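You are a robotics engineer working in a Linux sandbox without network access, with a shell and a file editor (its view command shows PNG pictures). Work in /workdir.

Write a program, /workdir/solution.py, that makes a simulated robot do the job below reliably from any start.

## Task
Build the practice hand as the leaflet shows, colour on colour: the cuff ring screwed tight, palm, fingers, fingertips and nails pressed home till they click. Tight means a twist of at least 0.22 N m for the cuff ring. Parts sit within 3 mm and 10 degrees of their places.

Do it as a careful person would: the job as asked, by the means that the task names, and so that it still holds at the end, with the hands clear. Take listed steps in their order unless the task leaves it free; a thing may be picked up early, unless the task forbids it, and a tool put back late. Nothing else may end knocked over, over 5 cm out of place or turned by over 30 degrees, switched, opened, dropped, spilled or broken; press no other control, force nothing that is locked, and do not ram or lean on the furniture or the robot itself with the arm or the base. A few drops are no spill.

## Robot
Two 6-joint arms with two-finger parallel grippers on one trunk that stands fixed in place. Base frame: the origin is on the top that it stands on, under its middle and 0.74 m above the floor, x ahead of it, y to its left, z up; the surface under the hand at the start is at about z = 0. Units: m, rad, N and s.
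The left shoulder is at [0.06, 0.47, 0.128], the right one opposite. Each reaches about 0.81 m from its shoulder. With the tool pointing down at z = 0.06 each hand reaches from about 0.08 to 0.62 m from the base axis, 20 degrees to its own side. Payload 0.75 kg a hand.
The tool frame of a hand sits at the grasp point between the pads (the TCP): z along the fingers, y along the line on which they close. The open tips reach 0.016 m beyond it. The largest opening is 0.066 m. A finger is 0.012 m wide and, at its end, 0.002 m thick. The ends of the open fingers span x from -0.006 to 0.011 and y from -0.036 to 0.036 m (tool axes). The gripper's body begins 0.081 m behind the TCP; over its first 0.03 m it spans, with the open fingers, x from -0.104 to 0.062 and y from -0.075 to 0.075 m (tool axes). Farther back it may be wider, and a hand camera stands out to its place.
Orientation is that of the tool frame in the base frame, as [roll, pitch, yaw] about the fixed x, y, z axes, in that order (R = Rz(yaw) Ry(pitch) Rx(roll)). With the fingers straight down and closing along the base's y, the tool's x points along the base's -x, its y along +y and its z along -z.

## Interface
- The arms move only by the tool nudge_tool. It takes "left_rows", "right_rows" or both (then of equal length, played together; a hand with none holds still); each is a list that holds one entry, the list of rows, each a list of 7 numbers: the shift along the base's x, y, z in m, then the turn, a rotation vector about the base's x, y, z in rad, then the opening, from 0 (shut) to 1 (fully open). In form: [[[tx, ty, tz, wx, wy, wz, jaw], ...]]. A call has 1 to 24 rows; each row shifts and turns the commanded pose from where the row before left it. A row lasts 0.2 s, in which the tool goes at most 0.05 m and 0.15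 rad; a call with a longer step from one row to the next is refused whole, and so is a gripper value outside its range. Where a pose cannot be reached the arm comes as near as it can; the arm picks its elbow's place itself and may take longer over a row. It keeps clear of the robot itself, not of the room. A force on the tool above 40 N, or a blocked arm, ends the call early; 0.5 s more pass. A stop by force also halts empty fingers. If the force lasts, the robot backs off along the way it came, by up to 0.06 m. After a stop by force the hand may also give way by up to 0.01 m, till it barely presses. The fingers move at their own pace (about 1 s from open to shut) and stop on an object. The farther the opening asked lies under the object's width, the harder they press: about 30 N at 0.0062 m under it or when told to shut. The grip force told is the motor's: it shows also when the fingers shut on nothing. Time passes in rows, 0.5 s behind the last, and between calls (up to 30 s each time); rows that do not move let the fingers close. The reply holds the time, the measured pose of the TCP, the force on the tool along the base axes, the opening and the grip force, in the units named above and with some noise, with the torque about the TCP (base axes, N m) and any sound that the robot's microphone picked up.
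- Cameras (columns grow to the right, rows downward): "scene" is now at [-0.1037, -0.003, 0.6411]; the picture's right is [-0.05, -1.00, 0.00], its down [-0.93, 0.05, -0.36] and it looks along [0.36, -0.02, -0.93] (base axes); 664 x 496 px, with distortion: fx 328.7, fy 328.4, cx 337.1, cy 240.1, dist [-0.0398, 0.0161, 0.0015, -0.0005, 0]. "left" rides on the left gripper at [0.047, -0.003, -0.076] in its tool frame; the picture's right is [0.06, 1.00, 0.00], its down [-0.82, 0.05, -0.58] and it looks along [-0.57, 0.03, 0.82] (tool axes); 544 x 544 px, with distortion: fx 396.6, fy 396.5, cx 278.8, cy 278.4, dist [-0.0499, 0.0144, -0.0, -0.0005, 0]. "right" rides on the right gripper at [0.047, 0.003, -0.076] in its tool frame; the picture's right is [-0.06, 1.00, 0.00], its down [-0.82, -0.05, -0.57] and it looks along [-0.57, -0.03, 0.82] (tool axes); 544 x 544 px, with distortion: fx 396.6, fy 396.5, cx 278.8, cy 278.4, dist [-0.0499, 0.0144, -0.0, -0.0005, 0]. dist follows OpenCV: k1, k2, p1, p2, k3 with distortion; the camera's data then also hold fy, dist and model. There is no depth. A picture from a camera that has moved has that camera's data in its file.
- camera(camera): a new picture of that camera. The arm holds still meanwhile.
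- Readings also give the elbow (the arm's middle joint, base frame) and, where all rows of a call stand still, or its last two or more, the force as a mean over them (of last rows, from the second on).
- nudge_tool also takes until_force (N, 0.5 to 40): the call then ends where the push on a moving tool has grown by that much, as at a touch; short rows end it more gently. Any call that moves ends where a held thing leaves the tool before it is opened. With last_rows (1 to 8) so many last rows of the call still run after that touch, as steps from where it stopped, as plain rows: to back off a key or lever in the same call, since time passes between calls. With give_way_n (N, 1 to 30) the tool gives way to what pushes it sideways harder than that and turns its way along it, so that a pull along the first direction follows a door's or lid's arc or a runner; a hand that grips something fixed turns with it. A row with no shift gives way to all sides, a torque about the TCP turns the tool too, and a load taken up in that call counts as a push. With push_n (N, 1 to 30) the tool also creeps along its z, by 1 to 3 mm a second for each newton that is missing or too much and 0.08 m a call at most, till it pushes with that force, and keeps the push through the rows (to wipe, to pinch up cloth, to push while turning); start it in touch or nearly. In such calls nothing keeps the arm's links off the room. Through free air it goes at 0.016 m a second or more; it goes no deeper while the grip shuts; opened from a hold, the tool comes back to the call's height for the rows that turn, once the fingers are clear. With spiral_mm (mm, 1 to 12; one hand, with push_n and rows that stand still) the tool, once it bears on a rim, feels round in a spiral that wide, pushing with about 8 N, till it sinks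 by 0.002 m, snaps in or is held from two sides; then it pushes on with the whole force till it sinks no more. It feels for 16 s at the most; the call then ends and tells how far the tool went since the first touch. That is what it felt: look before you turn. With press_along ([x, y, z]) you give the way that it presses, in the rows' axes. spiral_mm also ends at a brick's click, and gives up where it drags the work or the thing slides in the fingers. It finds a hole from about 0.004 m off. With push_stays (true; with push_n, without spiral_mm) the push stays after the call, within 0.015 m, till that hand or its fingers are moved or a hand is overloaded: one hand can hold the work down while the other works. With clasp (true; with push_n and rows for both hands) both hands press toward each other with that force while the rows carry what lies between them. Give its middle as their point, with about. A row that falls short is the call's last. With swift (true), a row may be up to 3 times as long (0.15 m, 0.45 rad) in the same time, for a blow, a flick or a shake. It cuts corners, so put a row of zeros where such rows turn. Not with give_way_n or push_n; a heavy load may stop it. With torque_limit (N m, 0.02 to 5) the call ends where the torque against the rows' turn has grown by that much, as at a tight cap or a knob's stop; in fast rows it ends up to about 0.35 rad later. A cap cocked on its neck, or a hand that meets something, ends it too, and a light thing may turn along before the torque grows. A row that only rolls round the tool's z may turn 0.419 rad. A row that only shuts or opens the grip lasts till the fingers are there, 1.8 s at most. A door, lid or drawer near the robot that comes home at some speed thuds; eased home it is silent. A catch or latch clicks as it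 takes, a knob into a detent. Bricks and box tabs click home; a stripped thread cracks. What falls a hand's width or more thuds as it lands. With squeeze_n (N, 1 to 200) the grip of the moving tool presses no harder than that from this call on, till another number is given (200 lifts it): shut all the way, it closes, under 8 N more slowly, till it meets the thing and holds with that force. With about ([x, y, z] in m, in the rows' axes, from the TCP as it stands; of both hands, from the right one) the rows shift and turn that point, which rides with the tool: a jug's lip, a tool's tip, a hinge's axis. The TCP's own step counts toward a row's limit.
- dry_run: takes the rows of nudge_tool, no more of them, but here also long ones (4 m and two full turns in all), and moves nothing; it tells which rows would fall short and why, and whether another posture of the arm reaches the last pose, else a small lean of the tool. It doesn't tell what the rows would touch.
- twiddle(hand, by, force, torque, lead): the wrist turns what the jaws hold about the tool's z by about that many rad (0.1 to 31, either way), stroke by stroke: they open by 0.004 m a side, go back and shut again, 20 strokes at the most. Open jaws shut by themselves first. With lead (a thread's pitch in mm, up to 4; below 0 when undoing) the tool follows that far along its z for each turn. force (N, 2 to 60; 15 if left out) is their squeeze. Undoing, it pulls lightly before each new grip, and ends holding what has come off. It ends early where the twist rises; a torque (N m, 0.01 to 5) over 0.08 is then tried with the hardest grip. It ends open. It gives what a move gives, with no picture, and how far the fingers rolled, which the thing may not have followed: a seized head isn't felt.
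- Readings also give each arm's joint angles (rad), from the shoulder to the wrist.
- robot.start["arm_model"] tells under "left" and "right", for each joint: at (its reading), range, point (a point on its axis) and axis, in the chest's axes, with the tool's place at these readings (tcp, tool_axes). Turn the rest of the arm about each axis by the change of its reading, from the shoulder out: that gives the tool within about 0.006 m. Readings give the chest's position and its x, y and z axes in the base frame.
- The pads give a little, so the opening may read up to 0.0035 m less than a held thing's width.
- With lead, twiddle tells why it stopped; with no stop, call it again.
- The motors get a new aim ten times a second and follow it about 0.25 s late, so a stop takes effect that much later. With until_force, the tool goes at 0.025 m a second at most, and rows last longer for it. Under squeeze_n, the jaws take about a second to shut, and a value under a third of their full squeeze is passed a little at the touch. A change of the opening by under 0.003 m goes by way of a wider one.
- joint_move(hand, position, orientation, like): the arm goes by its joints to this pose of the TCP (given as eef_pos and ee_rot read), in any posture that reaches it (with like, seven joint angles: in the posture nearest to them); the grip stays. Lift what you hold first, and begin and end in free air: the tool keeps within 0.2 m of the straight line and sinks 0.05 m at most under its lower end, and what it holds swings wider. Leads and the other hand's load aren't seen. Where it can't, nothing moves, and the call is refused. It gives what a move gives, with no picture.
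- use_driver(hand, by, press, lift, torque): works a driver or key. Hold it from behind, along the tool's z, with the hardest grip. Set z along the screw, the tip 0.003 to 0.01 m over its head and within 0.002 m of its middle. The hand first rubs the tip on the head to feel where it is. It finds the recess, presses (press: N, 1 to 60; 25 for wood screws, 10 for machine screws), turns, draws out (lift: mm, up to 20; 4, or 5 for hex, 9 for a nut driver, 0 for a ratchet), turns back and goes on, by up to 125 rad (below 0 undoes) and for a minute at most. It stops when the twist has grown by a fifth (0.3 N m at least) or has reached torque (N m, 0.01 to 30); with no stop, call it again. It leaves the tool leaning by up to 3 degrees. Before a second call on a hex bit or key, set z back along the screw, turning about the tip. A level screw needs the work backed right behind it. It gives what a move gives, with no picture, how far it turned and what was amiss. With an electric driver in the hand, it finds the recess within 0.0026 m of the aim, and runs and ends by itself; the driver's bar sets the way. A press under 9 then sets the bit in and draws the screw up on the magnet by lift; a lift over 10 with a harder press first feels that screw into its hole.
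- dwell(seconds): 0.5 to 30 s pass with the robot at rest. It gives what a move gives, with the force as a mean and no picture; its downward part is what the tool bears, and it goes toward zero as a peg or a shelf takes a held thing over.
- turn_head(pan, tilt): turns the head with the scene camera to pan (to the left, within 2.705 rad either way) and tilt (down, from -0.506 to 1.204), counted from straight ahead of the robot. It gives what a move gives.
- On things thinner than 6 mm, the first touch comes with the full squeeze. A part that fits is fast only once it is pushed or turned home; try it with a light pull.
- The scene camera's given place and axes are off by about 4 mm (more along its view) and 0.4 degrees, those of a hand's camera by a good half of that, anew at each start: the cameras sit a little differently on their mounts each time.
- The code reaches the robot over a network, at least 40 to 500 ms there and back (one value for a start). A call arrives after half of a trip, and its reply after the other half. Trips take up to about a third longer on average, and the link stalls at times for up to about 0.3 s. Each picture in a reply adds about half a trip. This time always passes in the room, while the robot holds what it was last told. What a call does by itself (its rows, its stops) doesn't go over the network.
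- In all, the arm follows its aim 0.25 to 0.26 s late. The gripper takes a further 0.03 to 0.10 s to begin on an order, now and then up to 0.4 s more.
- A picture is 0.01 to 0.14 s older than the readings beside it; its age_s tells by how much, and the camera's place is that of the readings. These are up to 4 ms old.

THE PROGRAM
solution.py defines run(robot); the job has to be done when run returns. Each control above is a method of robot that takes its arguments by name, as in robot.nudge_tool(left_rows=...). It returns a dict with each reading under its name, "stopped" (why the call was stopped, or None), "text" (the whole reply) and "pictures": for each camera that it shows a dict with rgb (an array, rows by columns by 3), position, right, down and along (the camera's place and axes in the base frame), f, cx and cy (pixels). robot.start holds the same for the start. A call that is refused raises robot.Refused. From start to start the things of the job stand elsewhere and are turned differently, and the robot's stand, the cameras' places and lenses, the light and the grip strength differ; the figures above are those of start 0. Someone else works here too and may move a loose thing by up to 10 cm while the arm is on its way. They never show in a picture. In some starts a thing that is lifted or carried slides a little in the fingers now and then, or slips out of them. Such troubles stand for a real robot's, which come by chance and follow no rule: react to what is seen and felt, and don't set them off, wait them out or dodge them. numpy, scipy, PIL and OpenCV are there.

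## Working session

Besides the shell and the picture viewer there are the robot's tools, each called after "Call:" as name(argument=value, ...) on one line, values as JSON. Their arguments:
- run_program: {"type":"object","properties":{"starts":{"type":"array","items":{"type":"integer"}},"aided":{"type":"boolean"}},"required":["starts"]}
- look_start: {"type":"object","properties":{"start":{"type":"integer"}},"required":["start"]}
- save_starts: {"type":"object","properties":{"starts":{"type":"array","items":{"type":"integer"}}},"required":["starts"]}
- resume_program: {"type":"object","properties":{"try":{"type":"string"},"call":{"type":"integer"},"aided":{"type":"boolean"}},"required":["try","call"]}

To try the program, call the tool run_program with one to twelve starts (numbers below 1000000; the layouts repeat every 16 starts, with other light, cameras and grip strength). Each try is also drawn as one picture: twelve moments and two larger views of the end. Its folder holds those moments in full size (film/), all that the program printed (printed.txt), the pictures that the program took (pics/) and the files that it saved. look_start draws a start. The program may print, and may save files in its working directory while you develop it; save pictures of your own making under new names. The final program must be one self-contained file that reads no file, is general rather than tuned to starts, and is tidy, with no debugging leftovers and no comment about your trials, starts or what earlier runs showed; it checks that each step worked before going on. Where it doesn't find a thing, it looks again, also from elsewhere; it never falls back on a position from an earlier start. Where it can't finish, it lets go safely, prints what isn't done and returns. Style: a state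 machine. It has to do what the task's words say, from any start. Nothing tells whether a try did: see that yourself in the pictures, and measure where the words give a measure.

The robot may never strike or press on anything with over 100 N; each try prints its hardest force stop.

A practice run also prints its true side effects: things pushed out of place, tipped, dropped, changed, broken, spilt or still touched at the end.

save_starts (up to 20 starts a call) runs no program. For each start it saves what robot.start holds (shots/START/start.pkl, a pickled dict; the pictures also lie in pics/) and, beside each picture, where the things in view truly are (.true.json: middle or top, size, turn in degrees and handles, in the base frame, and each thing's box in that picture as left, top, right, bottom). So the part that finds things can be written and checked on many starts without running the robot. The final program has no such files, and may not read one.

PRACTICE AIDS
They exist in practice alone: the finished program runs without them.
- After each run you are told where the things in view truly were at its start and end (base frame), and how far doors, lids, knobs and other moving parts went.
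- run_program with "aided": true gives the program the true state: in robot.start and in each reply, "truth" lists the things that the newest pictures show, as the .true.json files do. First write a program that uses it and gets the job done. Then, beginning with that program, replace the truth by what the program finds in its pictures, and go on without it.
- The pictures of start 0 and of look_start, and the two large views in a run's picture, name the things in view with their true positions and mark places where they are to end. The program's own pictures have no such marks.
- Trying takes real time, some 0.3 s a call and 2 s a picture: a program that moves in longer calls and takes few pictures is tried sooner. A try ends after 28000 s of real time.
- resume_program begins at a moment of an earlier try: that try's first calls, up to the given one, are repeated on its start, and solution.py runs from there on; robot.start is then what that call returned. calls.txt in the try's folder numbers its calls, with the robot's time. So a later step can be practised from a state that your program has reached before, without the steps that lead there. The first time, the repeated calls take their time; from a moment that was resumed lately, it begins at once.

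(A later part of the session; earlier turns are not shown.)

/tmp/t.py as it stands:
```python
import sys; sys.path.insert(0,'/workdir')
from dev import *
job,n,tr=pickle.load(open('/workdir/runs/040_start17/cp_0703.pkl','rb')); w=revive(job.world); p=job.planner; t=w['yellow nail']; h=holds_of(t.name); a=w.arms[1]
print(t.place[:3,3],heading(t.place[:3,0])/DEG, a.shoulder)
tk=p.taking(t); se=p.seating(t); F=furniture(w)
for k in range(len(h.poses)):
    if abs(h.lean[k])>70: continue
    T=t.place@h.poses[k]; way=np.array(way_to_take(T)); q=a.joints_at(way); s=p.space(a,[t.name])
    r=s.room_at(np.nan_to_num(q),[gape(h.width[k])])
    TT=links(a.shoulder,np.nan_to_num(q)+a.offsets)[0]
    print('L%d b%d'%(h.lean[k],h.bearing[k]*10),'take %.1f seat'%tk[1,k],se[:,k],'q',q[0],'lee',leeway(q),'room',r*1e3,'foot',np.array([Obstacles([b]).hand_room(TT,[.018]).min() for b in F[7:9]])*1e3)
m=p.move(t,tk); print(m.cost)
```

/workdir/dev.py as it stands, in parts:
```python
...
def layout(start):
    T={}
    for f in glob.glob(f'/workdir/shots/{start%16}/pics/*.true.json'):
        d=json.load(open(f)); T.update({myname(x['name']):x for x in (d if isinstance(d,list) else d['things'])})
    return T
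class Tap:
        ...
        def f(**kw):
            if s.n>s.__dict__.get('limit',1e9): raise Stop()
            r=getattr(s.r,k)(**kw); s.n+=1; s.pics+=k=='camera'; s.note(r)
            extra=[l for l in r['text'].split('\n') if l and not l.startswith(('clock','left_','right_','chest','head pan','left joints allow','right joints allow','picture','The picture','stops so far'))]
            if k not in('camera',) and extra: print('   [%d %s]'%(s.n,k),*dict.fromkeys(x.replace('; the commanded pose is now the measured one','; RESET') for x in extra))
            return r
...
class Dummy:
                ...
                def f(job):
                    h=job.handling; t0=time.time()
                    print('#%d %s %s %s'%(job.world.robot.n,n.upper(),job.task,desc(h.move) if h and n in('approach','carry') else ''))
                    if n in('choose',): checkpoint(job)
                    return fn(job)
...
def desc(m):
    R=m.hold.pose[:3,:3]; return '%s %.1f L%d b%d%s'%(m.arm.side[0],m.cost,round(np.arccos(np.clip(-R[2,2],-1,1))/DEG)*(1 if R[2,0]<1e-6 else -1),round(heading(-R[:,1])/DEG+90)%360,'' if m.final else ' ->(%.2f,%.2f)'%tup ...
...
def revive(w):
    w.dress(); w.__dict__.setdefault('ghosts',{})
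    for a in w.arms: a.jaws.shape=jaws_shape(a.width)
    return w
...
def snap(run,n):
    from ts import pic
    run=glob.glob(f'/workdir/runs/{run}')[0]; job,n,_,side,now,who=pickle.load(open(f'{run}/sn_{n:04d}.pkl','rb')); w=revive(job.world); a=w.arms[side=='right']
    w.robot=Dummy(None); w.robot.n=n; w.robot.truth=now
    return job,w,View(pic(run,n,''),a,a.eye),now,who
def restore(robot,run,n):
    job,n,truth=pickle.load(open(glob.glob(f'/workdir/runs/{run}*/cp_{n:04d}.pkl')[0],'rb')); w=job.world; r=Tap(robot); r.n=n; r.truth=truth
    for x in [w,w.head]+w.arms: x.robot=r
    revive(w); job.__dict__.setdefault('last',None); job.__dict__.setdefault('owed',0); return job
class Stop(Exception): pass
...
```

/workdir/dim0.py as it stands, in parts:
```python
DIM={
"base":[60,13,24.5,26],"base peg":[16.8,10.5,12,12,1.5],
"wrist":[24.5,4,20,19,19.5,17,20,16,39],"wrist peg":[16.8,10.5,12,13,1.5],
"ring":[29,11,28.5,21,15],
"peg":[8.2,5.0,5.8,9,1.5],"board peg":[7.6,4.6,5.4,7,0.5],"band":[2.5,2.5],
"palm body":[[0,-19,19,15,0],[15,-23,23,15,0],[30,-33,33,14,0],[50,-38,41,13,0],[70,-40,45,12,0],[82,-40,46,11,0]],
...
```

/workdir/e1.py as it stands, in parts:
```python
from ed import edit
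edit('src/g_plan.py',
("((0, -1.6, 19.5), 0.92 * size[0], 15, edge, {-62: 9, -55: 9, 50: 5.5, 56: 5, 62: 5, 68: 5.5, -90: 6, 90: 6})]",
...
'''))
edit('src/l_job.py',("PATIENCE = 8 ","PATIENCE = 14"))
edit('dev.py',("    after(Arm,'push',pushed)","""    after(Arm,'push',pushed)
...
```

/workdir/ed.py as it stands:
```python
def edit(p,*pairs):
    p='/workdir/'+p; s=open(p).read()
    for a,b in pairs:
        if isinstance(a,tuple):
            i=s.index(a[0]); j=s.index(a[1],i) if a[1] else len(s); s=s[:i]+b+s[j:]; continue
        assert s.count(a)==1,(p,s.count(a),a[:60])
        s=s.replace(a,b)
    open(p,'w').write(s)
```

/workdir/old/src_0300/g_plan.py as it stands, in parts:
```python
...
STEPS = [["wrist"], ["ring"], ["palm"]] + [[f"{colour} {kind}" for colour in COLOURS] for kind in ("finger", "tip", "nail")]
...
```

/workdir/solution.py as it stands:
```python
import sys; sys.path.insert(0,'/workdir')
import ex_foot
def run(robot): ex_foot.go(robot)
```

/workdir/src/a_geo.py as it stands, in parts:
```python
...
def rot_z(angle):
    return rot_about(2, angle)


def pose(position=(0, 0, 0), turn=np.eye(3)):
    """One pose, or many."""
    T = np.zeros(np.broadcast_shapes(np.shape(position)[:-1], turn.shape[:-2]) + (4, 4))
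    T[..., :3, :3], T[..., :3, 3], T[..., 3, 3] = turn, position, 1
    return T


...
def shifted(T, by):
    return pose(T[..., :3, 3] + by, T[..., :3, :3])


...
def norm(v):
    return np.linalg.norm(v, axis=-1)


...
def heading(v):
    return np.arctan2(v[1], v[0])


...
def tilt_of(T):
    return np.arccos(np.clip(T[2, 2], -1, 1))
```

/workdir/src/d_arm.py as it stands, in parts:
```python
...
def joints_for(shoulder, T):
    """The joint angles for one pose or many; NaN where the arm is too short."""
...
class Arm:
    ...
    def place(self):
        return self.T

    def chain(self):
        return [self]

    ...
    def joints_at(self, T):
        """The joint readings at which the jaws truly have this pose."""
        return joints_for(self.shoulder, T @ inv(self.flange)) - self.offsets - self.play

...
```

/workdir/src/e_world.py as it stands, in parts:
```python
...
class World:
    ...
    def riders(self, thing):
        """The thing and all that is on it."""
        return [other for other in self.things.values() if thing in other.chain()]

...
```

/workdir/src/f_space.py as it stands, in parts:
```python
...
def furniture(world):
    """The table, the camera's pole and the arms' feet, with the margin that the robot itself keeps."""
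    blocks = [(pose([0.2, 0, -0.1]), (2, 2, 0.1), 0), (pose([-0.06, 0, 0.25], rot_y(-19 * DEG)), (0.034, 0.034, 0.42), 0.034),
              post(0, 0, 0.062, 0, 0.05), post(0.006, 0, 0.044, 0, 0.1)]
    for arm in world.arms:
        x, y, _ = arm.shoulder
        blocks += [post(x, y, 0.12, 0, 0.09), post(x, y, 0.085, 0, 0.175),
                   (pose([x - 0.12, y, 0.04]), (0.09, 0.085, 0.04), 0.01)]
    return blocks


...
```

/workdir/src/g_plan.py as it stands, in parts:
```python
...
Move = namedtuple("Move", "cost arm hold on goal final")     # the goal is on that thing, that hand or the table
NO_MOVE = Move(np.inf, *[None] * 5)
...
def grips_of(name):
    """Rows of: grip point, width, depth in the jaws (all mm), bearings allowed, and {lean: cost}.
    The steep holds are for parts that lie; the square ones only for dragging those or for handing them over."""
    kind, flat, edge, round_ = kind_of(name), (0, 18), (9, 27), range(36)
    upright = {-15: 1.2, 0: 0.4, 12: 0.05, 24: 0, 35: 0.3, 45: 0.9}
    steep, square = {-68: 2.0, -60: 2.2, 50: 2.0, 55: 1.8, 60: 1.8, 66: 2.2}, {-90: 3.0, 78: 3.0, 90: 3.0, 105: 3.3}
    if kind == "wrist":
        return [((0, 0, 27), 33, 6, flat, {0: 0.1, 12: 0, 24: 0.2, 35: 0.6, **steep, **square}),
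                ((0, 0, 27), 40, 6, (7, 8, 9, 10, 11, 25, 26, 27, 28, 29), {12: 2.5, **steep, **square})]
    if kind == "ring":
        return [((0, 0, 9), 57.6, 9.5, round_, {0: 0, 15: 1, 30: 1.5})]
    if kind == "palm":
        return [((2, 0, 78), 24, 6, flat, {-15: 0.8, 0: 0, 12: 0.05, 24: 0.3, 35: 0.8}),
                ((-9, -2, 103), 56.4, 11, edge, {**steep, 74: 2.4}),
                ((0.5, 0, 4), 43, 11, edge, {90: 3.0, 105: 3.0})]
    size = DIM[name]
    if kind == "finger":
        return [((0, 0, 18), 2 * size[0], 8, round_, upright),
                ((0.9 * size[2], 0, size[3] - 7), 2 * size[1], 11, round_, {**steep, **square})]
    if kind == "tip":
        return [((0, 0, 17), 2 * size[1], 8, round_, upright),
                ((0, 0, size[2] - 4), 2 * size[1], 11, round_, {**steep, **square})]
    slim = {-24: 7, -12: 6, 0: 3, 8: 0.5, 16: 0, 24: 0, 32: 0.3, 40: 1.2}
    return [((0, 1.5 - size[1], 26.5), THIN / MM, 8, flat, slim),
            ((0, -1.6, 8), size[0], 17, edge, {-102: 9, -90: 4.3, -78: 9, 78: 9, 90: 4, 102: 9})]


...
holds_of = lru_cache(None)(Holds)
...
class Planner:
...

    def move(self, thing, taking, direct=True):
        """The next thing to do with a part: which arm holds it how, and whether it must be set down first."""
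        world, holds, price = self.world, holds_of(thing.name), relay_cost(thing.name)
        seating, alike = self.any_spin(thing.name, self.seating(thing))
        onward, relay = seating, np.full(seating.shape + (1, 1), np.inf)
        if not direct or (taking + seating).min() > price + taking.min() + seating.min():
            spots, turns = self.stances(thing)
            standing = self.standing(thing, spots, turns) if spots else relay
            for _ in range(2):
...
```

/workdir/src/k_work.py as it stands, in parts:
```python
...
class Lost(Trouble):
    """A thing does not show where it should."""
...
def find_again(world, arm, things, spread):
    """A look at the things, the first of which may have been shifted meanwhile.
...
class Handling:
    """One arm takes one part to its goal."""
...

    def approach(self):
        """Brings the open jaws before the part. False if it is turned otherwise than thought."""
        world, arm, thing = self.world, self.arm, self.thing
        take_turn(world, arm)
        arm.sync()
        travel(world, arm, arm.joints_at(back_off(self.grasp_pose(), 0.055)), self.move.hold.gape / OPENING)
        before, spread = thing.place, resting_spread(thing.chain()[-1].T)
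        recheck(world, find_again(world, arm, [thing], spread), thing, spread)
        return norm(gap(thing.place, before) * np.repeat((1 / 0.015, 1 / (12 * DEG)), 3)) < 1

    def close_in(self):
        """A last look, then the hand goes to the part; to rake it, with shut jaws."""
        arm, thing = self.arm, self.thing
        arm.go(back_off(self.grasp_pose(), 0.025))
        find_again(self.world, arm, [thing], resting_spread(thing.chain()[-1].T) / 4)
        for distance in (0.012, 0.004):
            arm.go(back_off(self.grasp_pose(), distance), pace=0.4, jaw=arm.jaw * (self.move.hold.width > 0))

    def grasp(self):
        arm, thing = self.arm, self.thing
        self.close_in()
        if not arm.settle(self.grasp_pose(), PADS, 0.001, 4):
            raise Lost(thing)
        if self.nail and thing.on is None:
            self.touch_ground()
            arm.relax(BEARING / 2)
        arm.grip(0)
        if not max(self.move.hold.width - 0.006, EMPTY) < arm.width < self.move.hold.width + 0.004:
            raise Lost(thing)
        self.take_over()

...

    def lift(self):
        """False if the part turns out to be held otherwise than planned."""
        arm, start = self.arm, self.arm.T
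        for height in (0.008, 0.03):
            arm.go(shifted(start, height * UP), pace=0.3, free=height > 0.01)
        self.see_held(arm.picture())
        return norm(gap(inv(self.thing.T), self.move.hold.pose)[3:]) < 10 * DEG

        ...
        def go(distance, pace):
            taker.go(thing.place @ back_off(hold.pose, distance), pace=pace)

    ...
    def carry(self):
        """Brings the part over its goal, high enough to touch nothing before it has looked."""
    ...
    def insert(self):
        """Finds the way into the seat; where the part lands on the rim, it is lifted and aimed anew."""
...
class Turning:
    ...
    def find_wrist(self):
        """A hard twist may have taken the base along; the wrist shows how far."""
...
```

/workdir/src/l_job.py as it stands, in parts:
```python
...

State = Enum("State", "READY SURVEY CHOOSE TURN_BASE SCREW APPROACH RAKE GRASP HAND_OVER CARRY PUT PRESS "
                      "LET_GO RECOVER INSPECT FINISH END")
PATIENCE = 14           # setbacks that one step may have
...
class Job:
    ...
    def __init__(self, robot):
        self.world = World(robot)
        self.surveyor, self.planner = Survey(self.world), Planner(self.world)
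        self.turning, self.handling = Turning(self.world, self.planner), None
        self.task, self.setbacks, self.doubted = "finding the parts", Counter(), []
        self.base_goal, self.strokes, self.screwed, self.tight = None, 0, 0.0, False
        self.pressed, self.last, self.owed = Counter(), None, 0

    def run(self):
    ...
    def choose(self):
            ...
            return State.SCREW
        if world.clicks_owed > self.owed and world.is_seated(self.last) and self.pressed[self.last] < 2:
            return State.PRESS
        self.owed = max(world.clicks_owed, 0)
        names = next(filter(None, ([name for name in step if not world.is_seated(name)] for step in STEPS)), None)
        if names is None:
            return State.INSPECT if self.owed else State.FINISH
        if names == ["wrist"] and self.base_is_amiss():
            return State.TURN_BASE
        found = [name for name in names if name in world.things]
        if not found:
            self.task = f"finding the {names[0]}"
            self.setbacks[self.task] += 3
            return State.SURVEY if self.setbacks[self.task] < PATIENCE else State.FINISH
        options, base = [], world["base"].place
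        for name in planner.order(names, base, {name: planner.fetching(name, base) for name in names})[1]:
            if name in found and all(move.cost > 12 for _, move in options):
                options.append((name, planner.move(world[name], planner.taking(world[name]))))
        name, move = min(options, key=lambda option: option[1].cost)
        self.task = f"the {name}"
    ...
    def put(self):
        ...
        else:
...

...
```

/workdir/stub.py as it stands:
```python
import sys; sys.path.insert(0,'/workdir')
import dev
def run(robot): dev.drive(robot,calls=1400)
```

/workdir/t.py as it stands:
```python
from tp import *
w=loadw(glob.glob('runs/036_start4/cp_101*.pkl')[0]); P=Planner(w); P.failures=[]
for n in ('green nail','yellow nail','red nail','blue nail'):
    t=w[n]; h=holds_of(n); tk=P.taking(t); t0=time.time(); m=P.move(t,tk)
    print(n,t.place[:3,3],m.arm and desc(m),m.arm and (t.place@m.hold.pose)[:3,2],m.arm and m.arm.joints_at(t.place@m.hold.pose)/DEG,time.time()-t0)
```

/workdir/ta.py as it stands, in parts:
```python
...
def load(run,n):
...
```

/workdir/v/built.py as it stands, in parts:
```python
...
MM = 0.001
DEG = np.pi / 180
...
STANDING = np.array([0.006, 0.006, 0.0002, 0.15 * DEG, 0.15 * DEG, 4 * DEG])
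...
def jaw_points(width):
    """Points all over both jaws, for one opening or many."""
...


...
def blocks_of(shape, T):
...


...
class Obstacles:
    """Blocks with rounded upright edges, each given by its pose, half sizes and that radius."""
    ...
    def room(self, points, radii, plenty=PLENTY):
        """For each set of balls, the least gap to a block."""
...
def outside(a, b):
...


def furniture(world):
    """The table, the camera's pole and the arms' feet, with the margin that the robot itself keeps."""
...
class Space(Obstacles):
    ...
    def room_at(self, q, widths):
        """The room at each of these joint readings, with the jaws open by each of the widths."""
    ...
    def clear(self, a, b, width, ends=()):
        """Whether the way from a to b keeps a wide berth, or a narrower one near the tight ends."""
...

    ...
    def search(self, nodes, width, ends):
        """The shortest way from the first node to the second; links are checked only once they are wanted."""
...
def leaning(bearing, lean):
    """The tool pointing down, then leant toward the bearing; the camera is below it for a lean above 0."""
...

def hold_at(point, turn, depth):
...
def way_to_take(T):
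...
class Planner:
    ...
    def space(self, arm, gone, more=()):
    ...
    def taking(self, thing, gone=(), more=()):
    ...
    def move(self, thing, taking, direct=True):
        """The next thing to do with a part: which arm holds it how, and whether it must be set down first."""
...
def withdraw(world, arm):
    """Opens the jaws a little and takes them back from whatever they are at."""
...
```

View /workdir/v/m.png

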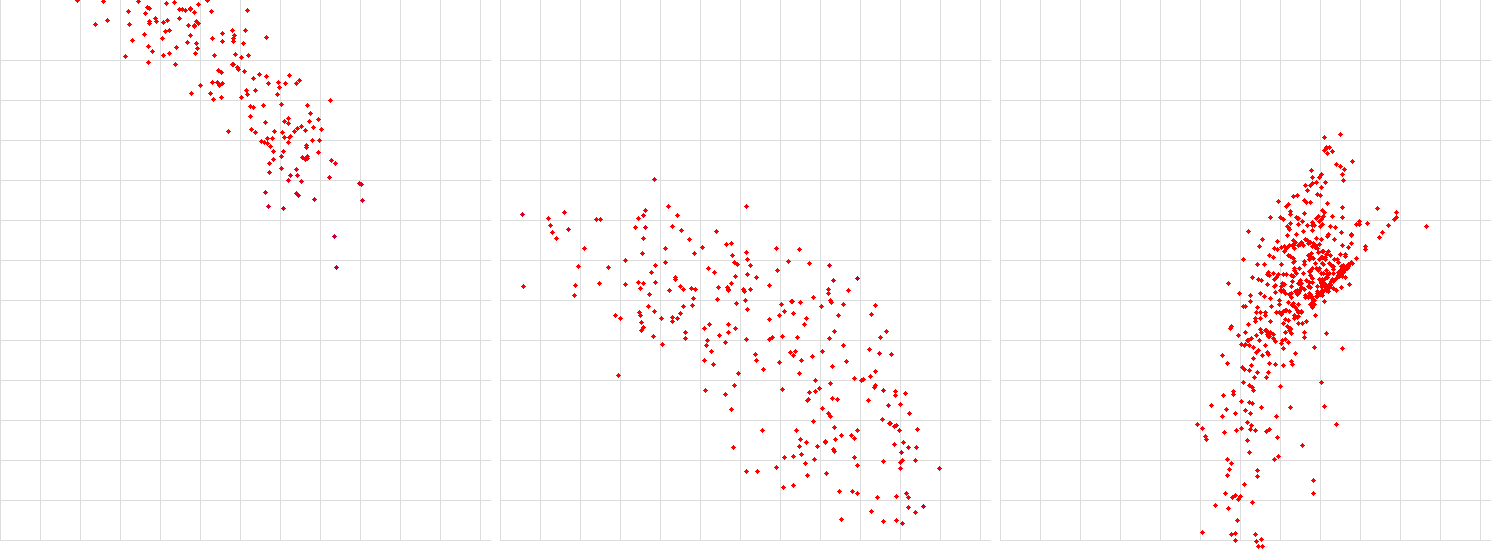

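```bash
cd /workdir; cat > /tmp/f3.py <<'E'
import sys; sys.path.insert(0,'/workdir')
from dev import *
from scipy.optimize import least_squares
D=[d for d in pickle.load(open('/tmp/foot.pkl','rb')) if 'body' in d[4]]
T=np.array([shifted(d[2],-d[1]*[1,1,0]) for d in D]); sg=np.array([-np.sign(d[1][1]) for d in D])
sh=np.array([0,0,.128]); q=joints_for(sh,T)
J=carry(T,jaw_points(.02)); G=carry(T,GRIPPER[:,:3]); GR=GRIPPER[:,3]+.004
def sd(P,c,half,rad,turn=None):
    X=P-c
    if turn is not None: X=np.einsum('kni,kij->knj',X,turn)
    x,y,z=np.moveaxis(np.abs(X)-(np.array(half)-rad*np.array([1,1,0])),-1,0)
    return outside(outside(x,y)-rad,z)
def both(f): return np.c_[(f(J)-.001).min(1),(f(G)-GR).min(1)]
W=rot_z(q[:,0])
def cur(): return np.c_[both(lambda P:sd(P,[0,0,.045],[.12,.12,.045],.12)),both(lambda P:sd(P,[0,0,.0875],[.085,.085,.0875],.085))]
def show(R,name):
    k=R.argmin(1); m=R.min(1)*1e3
    print(name,'all',np.percentile(m,[1,10,50,90,99]).round(1))
    for c in np.unique(k): print('  part',c,(k==c).sum(),np.percentile(m[k==c],[1,10,50,90,99]).round(1))
show(cur(),'now')
def model(p):
    r1,h1,c1,r2,h2,hx,hy,h3,cx=p
    return np.c_[both(lambda P:sd(P,[0,0,0],[r1,r1,h1],min(c1,r1))),both(lambda P:sd(P,[0,0,0],[r2,r2,h2],r2)),both(lambda P:sd(P,[0,0,0],[hx,hy,h3],min(cx,hx,hy),W))]
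for p0 in ([.11,.03,.08,.1,.09,.05,.07,.16,.02],[.115,.08,.1,.09,.1,.06,.08,.17,.04]):
    s=least_squares(lambda p:model(p).min(1)*1e3,p0,loss='soft_l1',f_scale=1.5,x_scale=.01); print((s.x*1e3).round(1),s.cost); show(model(s.x),'fit')
# low jaw points at the boundary: how close do they get
for z0 in range(0,130,10):
    m=(J[...,2]>=z0*1e-3)&(J[...,2]<z0*1e-3+.01); r=np.where(m,norm(J[...,:2]),9).min(1); print(z0,np.sort(r)[[0,2,10,30]]*1e3)
E
python3 /tmp/f3.py
```

```text
now all [-51.1 -35.3  -4.9   8.9  15. ]
  part 0 174 [-11.6  -4.3   5.2  12.4  15.9]
  part 1 84 [-19.  -10.8  -0.3   7.6  16.4]
  part 2 17 [-35.6 -32.9 -26.2 -13.1 -12.4]
  part 3 522 [-52.9 -41.  -14.1   6.2  10.3]
[ 75.5  50.2 191.2 123.7  96.1  12.6  72.2 144.1 -75.8] 5295.472859705724
fit all [-17.8 -10.4  -0.4   7.9  11.4]
  part 2 617 [-15.6  -9.3   0.3   8.   11.4]
  part 3 166 [-22.4 -13.8  -2.7   6.9  11.2]
  part 5 14 [-4.8 -3.5 -0.8  3.5  6.8]
[ 122.8   93.9  109.3 -139.4  277.7   42.6   73.2 -124.7   27.6] 5301.55839796237
fit all [-18.7 -10.9  -0.4   6.8   9.9]
  part 0 672 [-17.4  -9.5   0.4   7.   10.4]
  part 1 125 [-21.7 -14.7  -4.1   3.7   7.9]
0 [111.65 115.03 132.28 154.25]
10 [107.14 112.05 122.25 130.76]
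20 [108.   110.55 114.6  122.35]
30 [108.99 109.65 112.68 119.  ]
40 [108.41 110.11 112.66 118.33]
50 [105.67 109.58 113.85 117.85]
60 [108.68 109.8  114.06 116.61]
70 [103.93 108.16 112.37 115.39]
80 [102.02 104.68 108.43 113.25]
90 [ 73.42  82.26 103.27 107.47]
100 [ 70.28  76.52  94.23 100.11]
110 [62.99 73.22 85.72 92.79]
120 [56.39 65.4  75.75 83.3 ]
```

```bash
cd /workdir; python3 - <<'E'
import pickle,glob,re
from collections import Counter
L=sum([pickle.load(open(f,'rb')) for f in glob.glob('/workdir/runs/041*/dry.pkl')],[])
print(sorted(Counter(re.search(r'short by ([\d.]+)',x[3]).group(1) for x in L if 'short by' in x[3]).items()))
print(L[5][3]); print([x[3] for x in L if 'turned by' in x[3]][0])
E
```

```text
[('0.003', 10), ('0.004', 96), ('0.005', 52), ('0.006', 61), ('0.007', 82), ('0.008', 83), ('0.009', 46), ('0.01', 85), ('0.011', 136), ('0.012', 53), ('0.013', 50), ('0.014', 37), ('0.015', 7)]
left hand would fall short: row 14, 15, 16, 17, 18, 19, 20, 21, 22, 23, 24 (row 14: the arm would meet the robot's body; short by 0.011 m and 0.0 rad; no clear posture reaches the last pose from here)
left hand would fall short: row 20 (row 20: the arm would meet the robot's body; short by 0.005 m and 0.0 rad; no clear posture reaches the last pose from here; it does with the tool turned by [-0.017, 0.262, -0.052] rad about the base axes)
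```

```bash
cd /workdir; sed -i 's/jaw_points(.02)/jaw_points(float(sys.argv[1]))/' /tmp/f3.py; python3 /tmp/f3.py 0.066 | head -32
```

```text
now all [-51.1 -36.9 -10.   -3.1   0.5]
  part 0 421 [-16.1 -12.1  -6.5  -2.1   0.6]
  part 1 34 [-19.9 -14.7  -6.   -1.7   1.4]
  part 2 36 [-42.1 -41.1 -30.3 -20.9 -16.9]
  part 3 306 [-54.3 -45.  -26.6  -8.9  -2.2]
[106.7  31.4  66.3 111.5  89.7  29.3  76.6 135.7  57.8] 2626.3486898373108
fit all [-10.4  -5.7  -0.1   4.5   8.6]
  part 0 43 [-10.8  -6.7  -0.1   4.2   6.1]
  part 2 652 [-9.5 -5.5 -0.2  4.   8.4]
  part 3 68 [-12.5  -7.9   0.3   6.1  10.3]
  part 4 3 [-4.4 -3.5  0.3  2.   2.3]
  part 5 31 [-12.9  -6.1  -0.1   6.7  12.7]
[ 109.4   81.5   87.9  107.4   92.7   22.9   74.4 -124.4   32.3] 2544.7285586062912
fit all [-9.6 -5.5 -0.2  4.2 14. ]
  part 0 440 [-9.2 -5.5 -0.1  3.6  7.8]
  part 1 10 [-11.1  -8.7  -3.4   5.5   6.5]
  part 2 278 [-7.8 -4.7 -0.5  4.8 16.3]
  part 3 69 [-10.4  -7.1   0.6   6.   16.1]
0 [110.23 116.39 120.9  138.09]
10 [105.65 108.93 114.09 121.28]
20 [106.37 108.3  110.77 115.65]
30 [104.87 107.78 110.11 114.03]
40 [104.69 108.82 110.07 113.82]
50 [104.7  107.2  109.68 112.73]
60 [104.79 105.1  107.67 110.82]
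70 [ 98.22 102.11 104.73 107.02]
80 [ 74.4   90.87  99.   102.46]
90 [67.52 78.27 86.15 93.17]
100 [59.95 69.72 75.09 81.35]
110 [55.57 57.84 63.92 73.71]
120 [43.86 49.07 55.68 67.34]
```

```bash
cd /workdir; cat >> /tmp/f3.py <<'E'
print('----')
R=both(lambda P:sd(P,[0,0,0],[.11,.11,.088],.11)); m=R.min(1)*1e3
P=np.concatenate([J,G],1); S=np.c_[sd(J,[0,0,0],[.11,.11,.088],.11)-.001,sd(G,[0,0,0],[.11,.11,.088],.11)-GR]; k=S.argmin(1); C=P[np.arange(len(P)),k]
b=np.degrees(np.arctan2(C[:,1]*sg,C[:,0])); isj=k<J.shape[1]; loc=np.r_[jaw_points(.066),GRIPPER[:,:3]][k]*1e3
f=lambda s:(s.sum(),np.percentile(m[s],[10,50,90]).round(1) if s.any() else 0)
for a in range(-20,130,15): print('bearing',a,*f((b>=a)&(b<a+15)&isj&(C[:,2]<.05)),'|',*f((b>=a)&(b<a+15)&isj&(C[:,2]>=.05)),'|',*f((b>=a)&(b<a+15)&~isj))
for z in (15.6, 10, 4, -3, -10, -19, -29, -40, -52, -66): print('jaw z',z,*f(isj&(abs(loc[:,2]-z)<.1)))
E
python3 /tmp/f3.py 0.066 | sed -n '/----/,$p'
```

```text
----
bearing -20 7 [1.  3.1 4.8] | 42 [-2.2  1.7  6.6] | 1 [-3.5 -3.5 -3.5]
bearing -5 5 [-4.3 -1.9  1.2] | 68 [-4.4 -0.7  4.6] | 11 [-5.1 -0.   8.4]
bearing 10 7 [1.8 6.7 8.4] | 83 [-1.3  2.5  7.4] | 11 [-3.5  2.2  6.1]
bearing 25 6 [5.6 7.3 8.8] | 66 [1.  4.2 6.9] | 4 [ 4.4  5.4 14.9]
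bearing 40 4 [1.7 5.  6.5] | 79 [0.4 3.4 6.8] | 12 [-1.8  5.5 10. ]
bearing 55 7 [-3.3 -0.9  3.3] | 74 [-3.8 -0.9  4.1] | 7 [-8.9  3.4  7.2]
bearing 70 2 [-5.9 -4.4 -2.9] | 78 [-7.1 -3.5  3.6] | 7 [-6.7  5.6  8.6]
bearing 85 4 [-3.6 -0.7  1.3] | 77 [-2.4  0.9  4.2] | 7 [-5.8 -4.   3.9]
bearing 100 6 [-1.3  3.7  5.5] | 64 [1.  3.9 7.7] | 3 [5.8 6.  7.1]
bearing 115 3 [2.8 6.6 7. ] | 22 [2.7 4.6 6.4] | 2 [-3.8 -0.4  3. ]
jaw z 15.6 70 [-2.8  2.7  7. ]
jaw z 10 14 [-1.6  0.7  1.7]
jaw z 4 19 [-1.5  1.6  7.1]
jaw z -3 18 [-3.8  1.4  5.2]
jaw z -10 24 [-3.1  0.9  7.8]
jaw z -19 43 [-3.5 -0.   9.1]
jaw z -29 101 [-2.9  2.   6.1]
jaw z -40 160 [-3.7  2.8  6.9]
jaw z -52 220 [-3.8  1.9  7.6]
jaw z -66 57 [-4.3  1.1  5.3]
```

```bash
cd /workdir; sed -i 's/post(x, y, 0.12, 0, 0.09), post(x, y, 0.085, 0, 0.175)/post(x, y, 0.114, 0, 0.089), post(x, y, 0.06, 0, 0.17)/' src/f_space.py; python3 /tmp/t.py 2>&1 | cut -c1-210; cp stub.py solution.py; cat > /tmp/t2.py <<'E'
import sys; sys.path.insert(0,'/workdir')
from dev import *
job,n,tr=pickle.load(open('/workdir/runs/040_start23/cp_0963.pkl','rb')); w=revive(job.world); p=job.planner; t=w['red nail']; p.failures=[]
print(t.place[:3,3],tilt_of(t.place)/DEG); m=p.move(t,p.taking(t)); print(m.cost,m.arm and desc(m),m.hold and m.hold.width)
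E
python3 /tmp/t2.py
```

```text
[ 0.16 -0.38  0.02] -92.37173903290136 [ 0.06 -0.47  0.13]
L-24 b0 take inf seat [inf inf] q [ 0.04 -0.8   2.87  0.5   1.08  1.51] lee [0.23 0.3  0.38 0.31] room [-52.65 -37.45  -3.9  -27.17] foot [-22.73 -37.95]
L-24 b180 take 13.6 seat [ inf 0.23] q [ 1.07 -0.26  2.55 -0.17  1.23 -0.26] lee [0.55 0.61 0.68 0.6 ] room [-0.95  4.38 12.08  0.77] foot [ 0.37 30.  ]
L-12 b0 take inf seat [inf inf] q [ 0.46 -0.77  2.81  0.23  1.01  2.06] lee [0.29 0.36 0.45 0.38] room [-19.86 -21.55   1.97 -16.41] foot [-19.49 -20.91]
L-12 b180 take inf seat [ inf 0.19] q [ 0.97 -0.44  2.64 -0.11  1.12 -0.4 ] lee [0.46 0.52 0.6  0.53] room [-6.77 -1.19  8.6  -1.39] foot [-5.77 30.  ]
L0 b0 take inf seat [ inf 2.94] q [ 0.76 -0.64  2.73  0.01  1.05  2.47] lee [0.37 0.43 0.52 0.45] room [-14.42  -5.66   5.19  -4.8 ] foot [-15.34  -3.22]
L0 b180 take inf seat [inf inf] q [ 0.79 -0.62  2.72  0.02  1.03 -0.64] lee [0.38 0.44 0.53 0.46] room [-10.23  -3.39   5.26  -3.31] foot [-9.3   9.44]
L8 b0 take inf seat [ inf 0.24] q [ 0.9  -0.53  2.68 -0.08  1.11  2.65] lee [0.4  0.4  0.41 0.41] room [-11.36  -3.05   7.41  -3.29] foot [-12.14  -1.01]
L8 b180 take inf seat [inf inf] q [ 0.62 -0.72  2.77  0.15  0.99 -0.88] lee [0.33 0.39 0.48 0.41] room [-13.09  -6.8    3.1   -4.42] foot [-12.31  -5.8 ]
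L16 b0 take inf seat [ inf 0.21] q [ 0.99 -0.41  2.62 -0.14  1.17  2.78] lee [0.27 0.28 0.29 0.29] room [-8.02 -0.25  9.69 -2.02] foot [-8.64  5.65]
L16 b180 take inf seat [inf inf] q [ 0.38 -0.79  2.82  0.32  1.   -1.21] lee [0.28 0.35 0.43 0.36] room [-18.41 -21.6    0.99 -16.7 ] foot [-15.05 -20.9 ]
L24 b0 take inf seat [ inf 0.23] q [ 1.06 -0.29  2.56 -0.18  1.25  2.87] lee [0.18 0.19 0.2  0.21] room [-4.48  1.98 12.03 -1.02] foot [-4.93 16.92]
L24 b180 take inf seat [inf inf] q [ 0.1  -0.81  2.86  0.5   1.06 -1.58] lee [0.24 0.3  0.39 0.32] room [-31.49 -29.14  -0.85 -23.59] foot [-17.46 -29.87]
L32 b0 take 8.2 seat [ inf 0.26] q [ 1.12 -0.17  2.51 -0.2   1.32  2.94] lee [0.11 0.13 0.14 0.14] room [-1.21  5.64 14.43  0.48] foot [-1.44 30.  ]
L32 b180 take inf seat [inf inf] q [-0.2  -0.75  2.9   0.64  1.16 -1.94] lee [0.2  0.27 0.36 0.28] room [-63.45 -57.6  -20.77 -36.47] foot [-20.4  -39.99]
L40 b0 take 4.0 seat [ inf 0.31] q [ 1.15 -0.05  2.45 -0.22  1.4   2.99] lee [0.06 0.08 0.1  0.1 ] room [ 1.86  8.34 16.91  1.87] foot [ 1.72 30.  ]
L40 b180 take inf seat [5.52  inf] q [-0.45 -0.63  2.92  0.71  1.24 -2.25] lee [0.18 0.24 0.33 0.25] room [-81.47 -89.34 -51.68 -70.9 ] foot [-25.01 -47.56]
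4.334489034948768
[ 0.14 -0.4   0.  ] 88.42517632971143
inf l inf L-24 b0 0.003
```

```bash
cd /workdir; cat > /tmp/t.py <<'E'
import sys; sys.path.insert(0,'/workdir')
from dev import *
job,n,tr=pickle.load(open('/workdir/runs/040_start17/cp_0703.pkl','rb')); w=revive(job.world); p=job.planner; t=w['yellow nail']; a=w.arms[1]
print(a.offsets/DEG); a.offsets*=0; a.play*=0; size=DIM[t.name]; s=p.space(a,[t.name])
for x,y,yaw in ((.157,-.374,-93),(.150,-.375,-94)):
  P=pose([x,y,t.place[2,3]],rot_z(yaw*DEG)); P=shifted(P,(np.array([x,y,0])-carry(P,t.shape.middle))*(1,1,0))
  for L,b in ((24,0),(32,0),(40,0),(48,0),(56,0),(64,0),(-24,180),(-32,180),(-40,180)):
    T=P@hold_at(np.array((0,1.5-size[1],26.5))*MM,leaning(b*DEG,L*DEG),.008); q=a.joints_at(np.array(way_to_take(T)))
    print(x,L,b,'q6',q[:,5],'room',s.room_at(q,[.018])*1e3,s.room_at(q,[.011])*1e3)
E
python3 /tmp/t.py; python3 - <<'E'
import sys; sys.path.insert(0,'/workdir')
from dev import *
for s in range(16):
    L=layout(s); out=[]
    for n,t in L.items():
        c=t['centre']; r=min(np.hypot(c[0]-.06,abs(c[1])-.47),9)
        if r<.17 and 'board' not in n: out.append((n,round(float(r),3)))
    b=L.get('nail board'); print(s,b and (b['centre'][:2],b['yaw']),out)
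E
```

```text
[ 0.54 -0.26  0.55 -1.28 -0.17 -4.61]
0.157 24 0 q6 [2.78 2.77 2.76 2.75] room [-0.72  7.04 17.1   3.85] [ 1.18  9.   19.19  5.99]
0.157 32 0 q6 [2.85 2.83 2.82 2.82] room [ 4.34 11.   19.57  5.6 ] [ 6.16 12.91 21.63  7.7 ]
0.157 40 0 q6 [2.89 2.88 2.86 2.86] room [ 6.87 13.45 22.1   6.87] [ 9.15 15.66 24.13  9.15]
0.157 48 0 q6 [2.93 2.92 2.9  2.9 ] room [ 6.66 14.51 17.87  6.66] [ 8.98 16.69 17.87  8.98]
0.157 56 0 q6 [2.96 2.94 2.93 2.93] room [ 6.58 15.66  6.54  6.58] [ 8.9  17.83  6.54  8.9 ]
0.157 64 0 q6 [2.99 2.97 2.95 2.96] room [ 5.8  11.07 -5.71  6.64] [ 5.8  11.07 -5.71  8.96]
0.157 -24 180 q6 [-0.35 -0.36 -0.37 -0.38] room [ 4.59  9.81 17.16  5.99] [ 6.4  11.77 19.25  8.1 ]
0.157 -32 180 q6 [-0.29 -0.3  -0.32 -0.32] room [ 7.26 12.57 19.62  7.26] [ 9.5  14.79 21.68  9.5 ]
0.157 -40 180 q6 [-0.24 -0.26 -0.27 -0.27] room [ 6.93 13.51 22.14  6.93] [ 9.24 15.72 24.18  9.24]
0.15 24 0 q6 [2.81 2.8  2.79 2.79] room [-3.63  2.8  12.31 -0.76] [-3.21  4.42 14.21  0.88]
0.15 32 0 q6 [2.87 2.86 2.85 2.85] room [ 0.24  6.49 14.83  0.91] [ 1.88  8.35 16.71  2.73]
0.15 40 0 q6 [2.92 2.9  2.89 2.89] room [ 1.45  8.33 17.42  1.45] [ 3.62 10.38 19.28  3.62]
0.15 48 0 q6 [2.95 2.94 2.92 2.92] room [ 1.23  9.43 17.02  1.23] [ 3.4  11.46 17.02  3.4 ]
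0.15 56 0 q6 [2.98 2.96 2.95 2.95] room [ 1.15 10.64  5.84  1.15] [ 3.32 12.65  5.84  3.32]
0.15 64 0 q6 [3.   2.99 2.97 2.98] room [ 1.21 10.79 -6.24  1.21] [ 3.38 10.79 -6.24  3.38]
0.15 -24 180 q6 [-0.32 -0.33 -0.34 -0.34] room [ 0.51  5.34 12.36  1.13] [ 2.13  7.12 14.27  3.07]
0.15 -32 180 q6 [-0.26 -0.28 -0.29 -0.29] room [ 1.87  7.41 14.88  1.87] [ 4.03  9.48 16.77  4.03]
0.15 -40 180 q6 [-0.22 -0.23 -0.25 -0.25] room [ 1.51  8.39 17.47  1.51] [ 3.68 10.44 19.33  3.68]
0 None []
1 None [('ring', 0.159), ('yellow nail', 0.136)]
2 None [('yellow nail', 0.158)]
3 None [('palm', 0.168)]
4 None []
5 None [('green finger', 0.13)]
6 None []
7 None [('ring', 0.147), ('green finger', 0.135)]
8 None [('red tip', 0.129), ('yellow tip', 0.16)]
9 None []
10 None [('yellow tip', 0.158)]
11 None []
12 None [('yellow nail', 0.168), ('blue tip', 0.149)]
13 None [('yellow finger', 0.162), ('yellow tip', 0.155), ('yellow nail', 0.168)]
14 None [('yellow nail', 0.131)]
15 None [('red finger', 0.149)]
```

```bash
cd /workdir; for s in 16 17 21 23 27; do python3 lg.py 040_start$s -v | awk '/APPROACH the .* nail/{h=$0} /lift /{if(h){print substr(h,index(h,"the")), $0; h=""}}' | cut -c1-130; done; grep -n 'def board_shape' -A16 src/b_shape.py; grep -n 'def nail_shape' -A22 src/b_shape.py; grep -n IN_SLOT src/*.py | head -3; python3 -c "
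import json; D=json.load(open('/workdir/dim.json')); print({k:D[k] for k in D if 'board' in k or 'nail' in k})"
```

```text
the purple nail r 1.5 L8 b0     lift True in hand [1.8,-1.7,0.8,3.7,2.8,-3.8] w0.7
the purple nail r 9.2 L90 b270 ->(0.02,-0.00)     lift True in hand [0.9,0,-3.5,-1.9,0.8,0.2] w11.7
the blue nail r 2.5 L24 b0     lift True in hand [0.9,-1.6,-0.6,1.9,0.7,-3] w2.4
the green nail r 0.3 L16 b0     lift True in hand [-0.3,-1.6,-1.5,2,0.2,-3.4] w2.6
the yellow nail r 0.3 L16 b0     lift True in hand [-0.1,-1.3,-1.5,1.5,0.1,-3.3] w2.6
the red nail r 0.3 L16 b0     lift True in hand [-0.1,-1.5,-1.1,1.7,-0.5,-5.8] w3.2
the purple nail r 2.2 L16 b0     lift True in hand [0,-1.2,-0.5,2.1,-0.1,-1.7] w2.2
the blue nail r 5 L16 b0     lift True in hand [-0.1,-1.4,-1.4,2.1,0.7,-1.3] w2.7
the green nail r 1.1 L16 b0     lift True in hand [0.3,-1.6,-1.7,2.7,0,-1] w2.7
the red nail r 0.7 L16 b0     lift True in hand [-0.1,-1.9,0.4,2.6,-0.1,0.8] w3
the purple nail r 2.4 L16 b0     lift True in hand [0,-1.5,-0.6,2.1,0.4,-1.5] w2.3
the blue nail r 0.3 L24 b0     lift True in hand [0.5,-1.6,0.1,1.8,0.2,-3.9] w2.3
the green nail r 0.3 L16 b0     lift True in hand [0.2,-1.7,-0.7,2.3,0.2,-1.7] w2.6
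the yellow nail r 0.3 L16 b0     lift True in hand [-0.1,-1.7,-0.3,2.2,0.4,1.1] w2.3
the red nail r 0.3 L16 b0     lift True in hand [0.2,-1.9,-0.9,1.8,0.1,-0.1] w3.3
the purple nail r 1.7 L16 b0     lift True in hand [0.3,-1.3,-1.1,2.3,0.7,-0.6] w2.2
the blue nail r 0.4 L24 b0     lift True in hand [-0.5,-1.5,-1.4,0.7,-0.8,-0.4] w2.6
the green nail r 0.4 L24 b0     lift True in hand [0.5,-1.6,-1.4,1.8,0.5,-0.4] w2.6
the green nail r 11.3 L90 b270 ->(0.02,-0.00)     lift True in hand [-0.6,0.1,-2.6,-0.1,0.6,0.8] w13.9
the yellow nail r 0.4 L16 b0     lift True in hand [0.4,-1.3,0.3,1.8,0,-1.5] w2.2
the red nail r 0.3 L16 b0     lift True in hand [0.5,-1.8,-1.2,2,0.3,-0.6] w3.3
the red nail r 3.3 L0 b180     lift True in hand [1.4,2.7,-0.1,-2.8,0.7,-1.7] w3.5
the yellow nail r 0.8 L16 b180     lift True in hand [0.9,2,-0.8,-1.6,1.2,2.4] w3
the purple nail r 0.4 L16 b180     lift True in hand [-0.1,2.8,0.1,-5,-0.6,3.2] w2.5
the blue nail r 0.3 L16 b180     lift True in hand [-0.2,2.6,-0.2,-4.6,-0.7,3.8] w2.7
the green nail r 0.3 L16 b180     lift True in hand [-1.1,2.1,0,-2.2,-0.6,1.6] w3.2
213:def board_shape(nails):
214-    long, wide, high = DIM["board"]
215-    s = Shape()
216-    s.prism([box(0, 0, z, long, wide - 2.7 * nails) for z in (0, high)], DARK, trust=0.25)
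217-    if nails:
218-        pitch, row, top = DIM["nail board"]
219-        block_wide, block_deep, aside, slot_wide, slot_deep = DIM["nail block"]
220-        for k in range(-2, 3):
221-            s.prism([box(k * pitch, row + aside, z, block_wide, block_deep) for z in (high, top)], WHITE)
222-            s.add(box(k * pitch, row, top + 0.02, slot_wide, slot_deep), HOLE, normal=UP)
223-        s.peg(*DIM["palm peg"][:2], high, DIM["palm peg"][2:])
224-    else:
225-        pitch, row = DIM["finger board"]
226-        for k in range(-2, 3):
227-            for y in (-row, row):
228-                s.peg(k * pitch, y, high, DIM["board peg"])
229-    return s.done()
188:def nail_shape(colour, covered):
189-    """Its origin is the middle of the tab's root."""
190-    wide, front = DIM[colour + " nail"]
191-    back, curve = DIM["nail"]
192-    s = Shape()
193-    if not covered:
194-        tab_wide, deep, long, bevel = DIM["tab"]
195-        s.prism([box(0, 0, -long, tab_wide - 2 * bevel, deep - 0.6), box(0, 0, bevel - long, tab_wide, deep),
196-                 box(0, 0, 0, tab_wide, deep)], SKIN)
197-
198-    def arc(z, half, y):
199-        x = np.linspace(-1, 1, 9) * half
200-        return np.c_[x, y - front + x * x / (curve * wide), np.full(9, z)]
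201-
202-    arcs = [arc(z, share * wide / 2, y) for z, share, y in DIM["nail profile"]]
203-    shell, skin = s.surface(), s.surface()
204-    s.block([arcs[0], np.concatenate(arcs)], 0.5)
205-    for low, high in zip(arcs, arcs[1:]):
206-        s.add(np.r_[low, high, low + (0, 0.8, 0), high + (0, 0.8, 0)], PAINT[colour], shell)
207-    backing = np.concatenate([box(0, back - 0.7, z, share * wide, 1.4) for z, share in DIM["backing"]])
208-    for side in (-1, 1):
209-        s.add(backing, SKIN, skin, normal=(0, side, 0), trust=0.7, ahead=8 * side)
210-    return s.done()
src/j_survey.py:5:IN_SLOT = np.array([0.0003, 0.0003, 0.0002, 1.5 * DEG, 1 * DEG, 2 * DEG])
src/j_survey.py:221:                nail = world.put(best[1], best[2], IN_SLOT, board)
src/k_work.py:327:            spread = SEATED if self.heard > 0 else UNCLICKED if self.clicks else UNSCREWED if self.bottom else IN_SLOT
{'nail': [1.15, 0.98], 'nail profile': [[0.0, 0.64, 0.19], [2.0, 0.87, -0.12], [4.5, 1.02, -0.01], [9.0, 1.04, -0.06], [13.0, 1.01, -0.02], [17.0, 0.96, 0.01], [22.0, 0.87, 0.08], [26.0, 0.72, 0.11], [28.5, 0.43, 0.15], [29.01, 0.2, 0.27]], 'red nail': [16.62, 5.71], 'yellow nail': [14.37, 4.73], 'green nail': [14.98, 5.08], 'blue nail': [13.99, 4.77], 'purple nail': [13.01, 4.36], 'board': [249.6, 109.2, 10], 'nail board': [48, -34, 17.7], 'finger board': [48, 32], 'board peg': [7.3, 4.5, 5.1, 6.2, -0.1], 'nail block': [19.6, 13.6, -0.3, 7.4, 2.7]}
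```

```bash
cd /workdir; python3 - <<'E'
from ed import edit
edit('src/k_work.py',
('''    def grasp(self):
        arm, thing = self.arm, self.thing
        self.close_in()''','''    def grasp(self):
        self.shut_jaws()
        self.take_over()

    def shut_jaws(self):
        arm, thing = self.arm, self.thing
        self.close_in()'''),
('''            raise Lost(thing)
        self.take_over()

    def take_over(self):''','''            raise Lost(thing)

    def take_over(self):'''),
('''    def lift(self):
''','''    def draw_board(self):
        """Slides the board a little by this nail, which stays in its slot."""
        world, arm, board, way = self.world, self.arm, self.thing.on, (self.goal - self.thing.place)[:3, 3]
        self.shut_jaws()
        world.put(board.name, shifted(board.T, way), STANDING)
        arm.go(shifted(arm.T, way), 0.005, pace=0.1, free=False)
        withdraw(world, arm)
        find_again(world, arm, [self.thing], STANDING / 3)

    def lift(self):
'''))
edit('src/g_plan.py',
('''    slim = {-24: 7,''','''    slim = {-32: 7.5, -24: 7,'''),
('''    def move(self, thing, taking, direct=True):''','''    def board_shift(self):
        """If a nail stands so close to an arm's foot that the jaws hardly fit: another one, and the move by which
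        it draws the board clear."""
        world, board = self.world, self.world["nail board"]
        nails, feet = [t for t in world.riders(board) if t.kind == "nail"], Obstacles(furniture(world)[4:])
        places = np.array([[nail.place[:3, 3] for nail in nails]])
        if len(nails) < 2 or feet.room(places, 0)[0] > 0.028:
            return None, NO_MOVE
        turns = np.arange(8) * 45 * DEG
        ways = 0.024 * rot_z(turns) @ board.place[:3, 0]
        outline = carry(board.place, np.stack(np.meshgrid(*[np.linspace(-0.5, 0.5, 15)] * 2, 0.5), -1).reshape(-1, 3)
                        * DIM["board"] * MM)
        others = Obstacles(furniture(world)[1:4] + world.strangers + [
            b for t in world.things.values() if board not in t.chain() for b in blocks_of(t.shape, t.place)])
        merit = feet.room(places + ways[:, None], 0, 0.036) - 0.006 * np.abs(np.sin(turns))
        merit[others.room(outline + ways[:, None], 0) < 0.004] = -1
        costs = np.array([self.taking(nail) for nail in nails])
        n, a, k = np.unravel_index(costs.argmin(), costs.shape)
        if merit.max() < feet.room(places, 0)[0] + 0.004:
            return None, NO_MOVE
        goal = shifted(nails[n].place, ways[merit.argmax()])
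        return nails[n], Move(costs.min(), world.arms[a], holds_of(nails[n].name)[k], None, goal, False)

    def move(self, thing, taking, direct=True):'''))
edit('src/l_job.py',
('''TURN_BASE SCREW APPROACH RAKE GRASP HAND_OVER CARRY PUT PRESS "
                      "LET_GO RECOVER''','''TURN_BASE SCREW SHIFT_BOARD APPROACH RAKE GRASP HAND_OVER CARRY "
                      "PUT PRESS LET_GO RECOVER'''),
('''        self.pressed, self.last, self.owed = Counter(), None, 0
''','''        self.pressed, self.last, self.owed, self.board_shifted = Counter(), None, 0, False
'''),
('''            return State.TURN_BASE
''','''            return State.TURN_BASE
        if names == STEPS[-1] and "nail board" in world.things and not self.board_shifted:
            return State.SHIFT_BOARD
'''),
('''    def approach(self):
''','''    def shift_board(self):
        self.task, self.board_shifted = "the nail board", True
        nail, move = self.planner.board_shift()
        if move.cost < 6:
            handling = Handling(self.world, nail, move)
            handling.approach()
            handling.draw_board()
        return State.CHOOSE

    def approach(self):
'''))
edit('dev.py',("job.__dict__.setdefault('owed',0);","job.__dict__.setdefault('owed',0); job.__dict__.setdefault('board_shifted',False);"))
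E
cat > /tmp/t2.py <<'E'
import sys; sys.path.insert(0,'/workdir')
from dev import *
import re
n=[int(x) for x in re.findall(r'#(\d+) APPROACH the \w+ nail',open('/workdir/runs/040_start17/log.txt').read())][0]
job,n,tr=pickle.load(open('/workdir/runs/040_start17/cp_%04d.pkl'%n,'rb')); w=revive(job.world); p=job.planner
t,m=p.board_shift(); print(n,t.name,desc(m),(m.goal-t.place)[:3,3]*1e3, w['nail board'].place[:3,3])
E
python3 /tmp/t2.py; python3 build.py; cat solution.py
```

```text
577 blue nail r 0.1 L16 b180 ->(0.17,-0.16) [ 1.24 23.97  0.  ] [ 0.2  -0.28  0.  ]
undefined set()
unused {None, '__getitem__', 'choose', 'shift_board', 'ready', 'survey', 'recover', 'finish', 'turn_base', 'inspect'}
set only {'force'}
attrs? set()
3306 lines; long: 5
import sys; sys.path.insert(0,'/workdir')
import dev
def run(robot): dev.drive(robot,calls=1400)
```

```bash
cd /workdir; cat > /tmp/t2.py <<'E'
import sys; sys.path.insert(0,'/workdir')
from dev import *
for run,n in (('040_start25',288),('040_start23',249),('040_start16',228),('040_start17',252)):
    job,w,view,now,who=snap(run,n); t=job.turning; t.arm.picture=lambda: view; t0=time.time()
    b=heading(w['base'].place[:3,0])/DEG
    try: t.find_wrist()
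    except Lost as e: print(e)
    print(run,round(b),'->',round(heading(w['base'].place[:3,0])/DEG),round(heading(w['wrist'].place[:3,0])/DEG),'true',now['base']['yaw'],now['wrist']['yaw'],'%.1fs'%(time.time()-t0))
E
python3 /tmp/t2.py
```

```text
040_start25 53 -> -44 -44 true -44.0 -44.0 0.4s
040_start23 15 -> 16 16 true 13.0 13.0 0.4s
040_start16 19 -> 19 18 true 18.0 18.0 0.5s
040_start17 41 -> 41 41 true 41.0 41.0 0.5s
```

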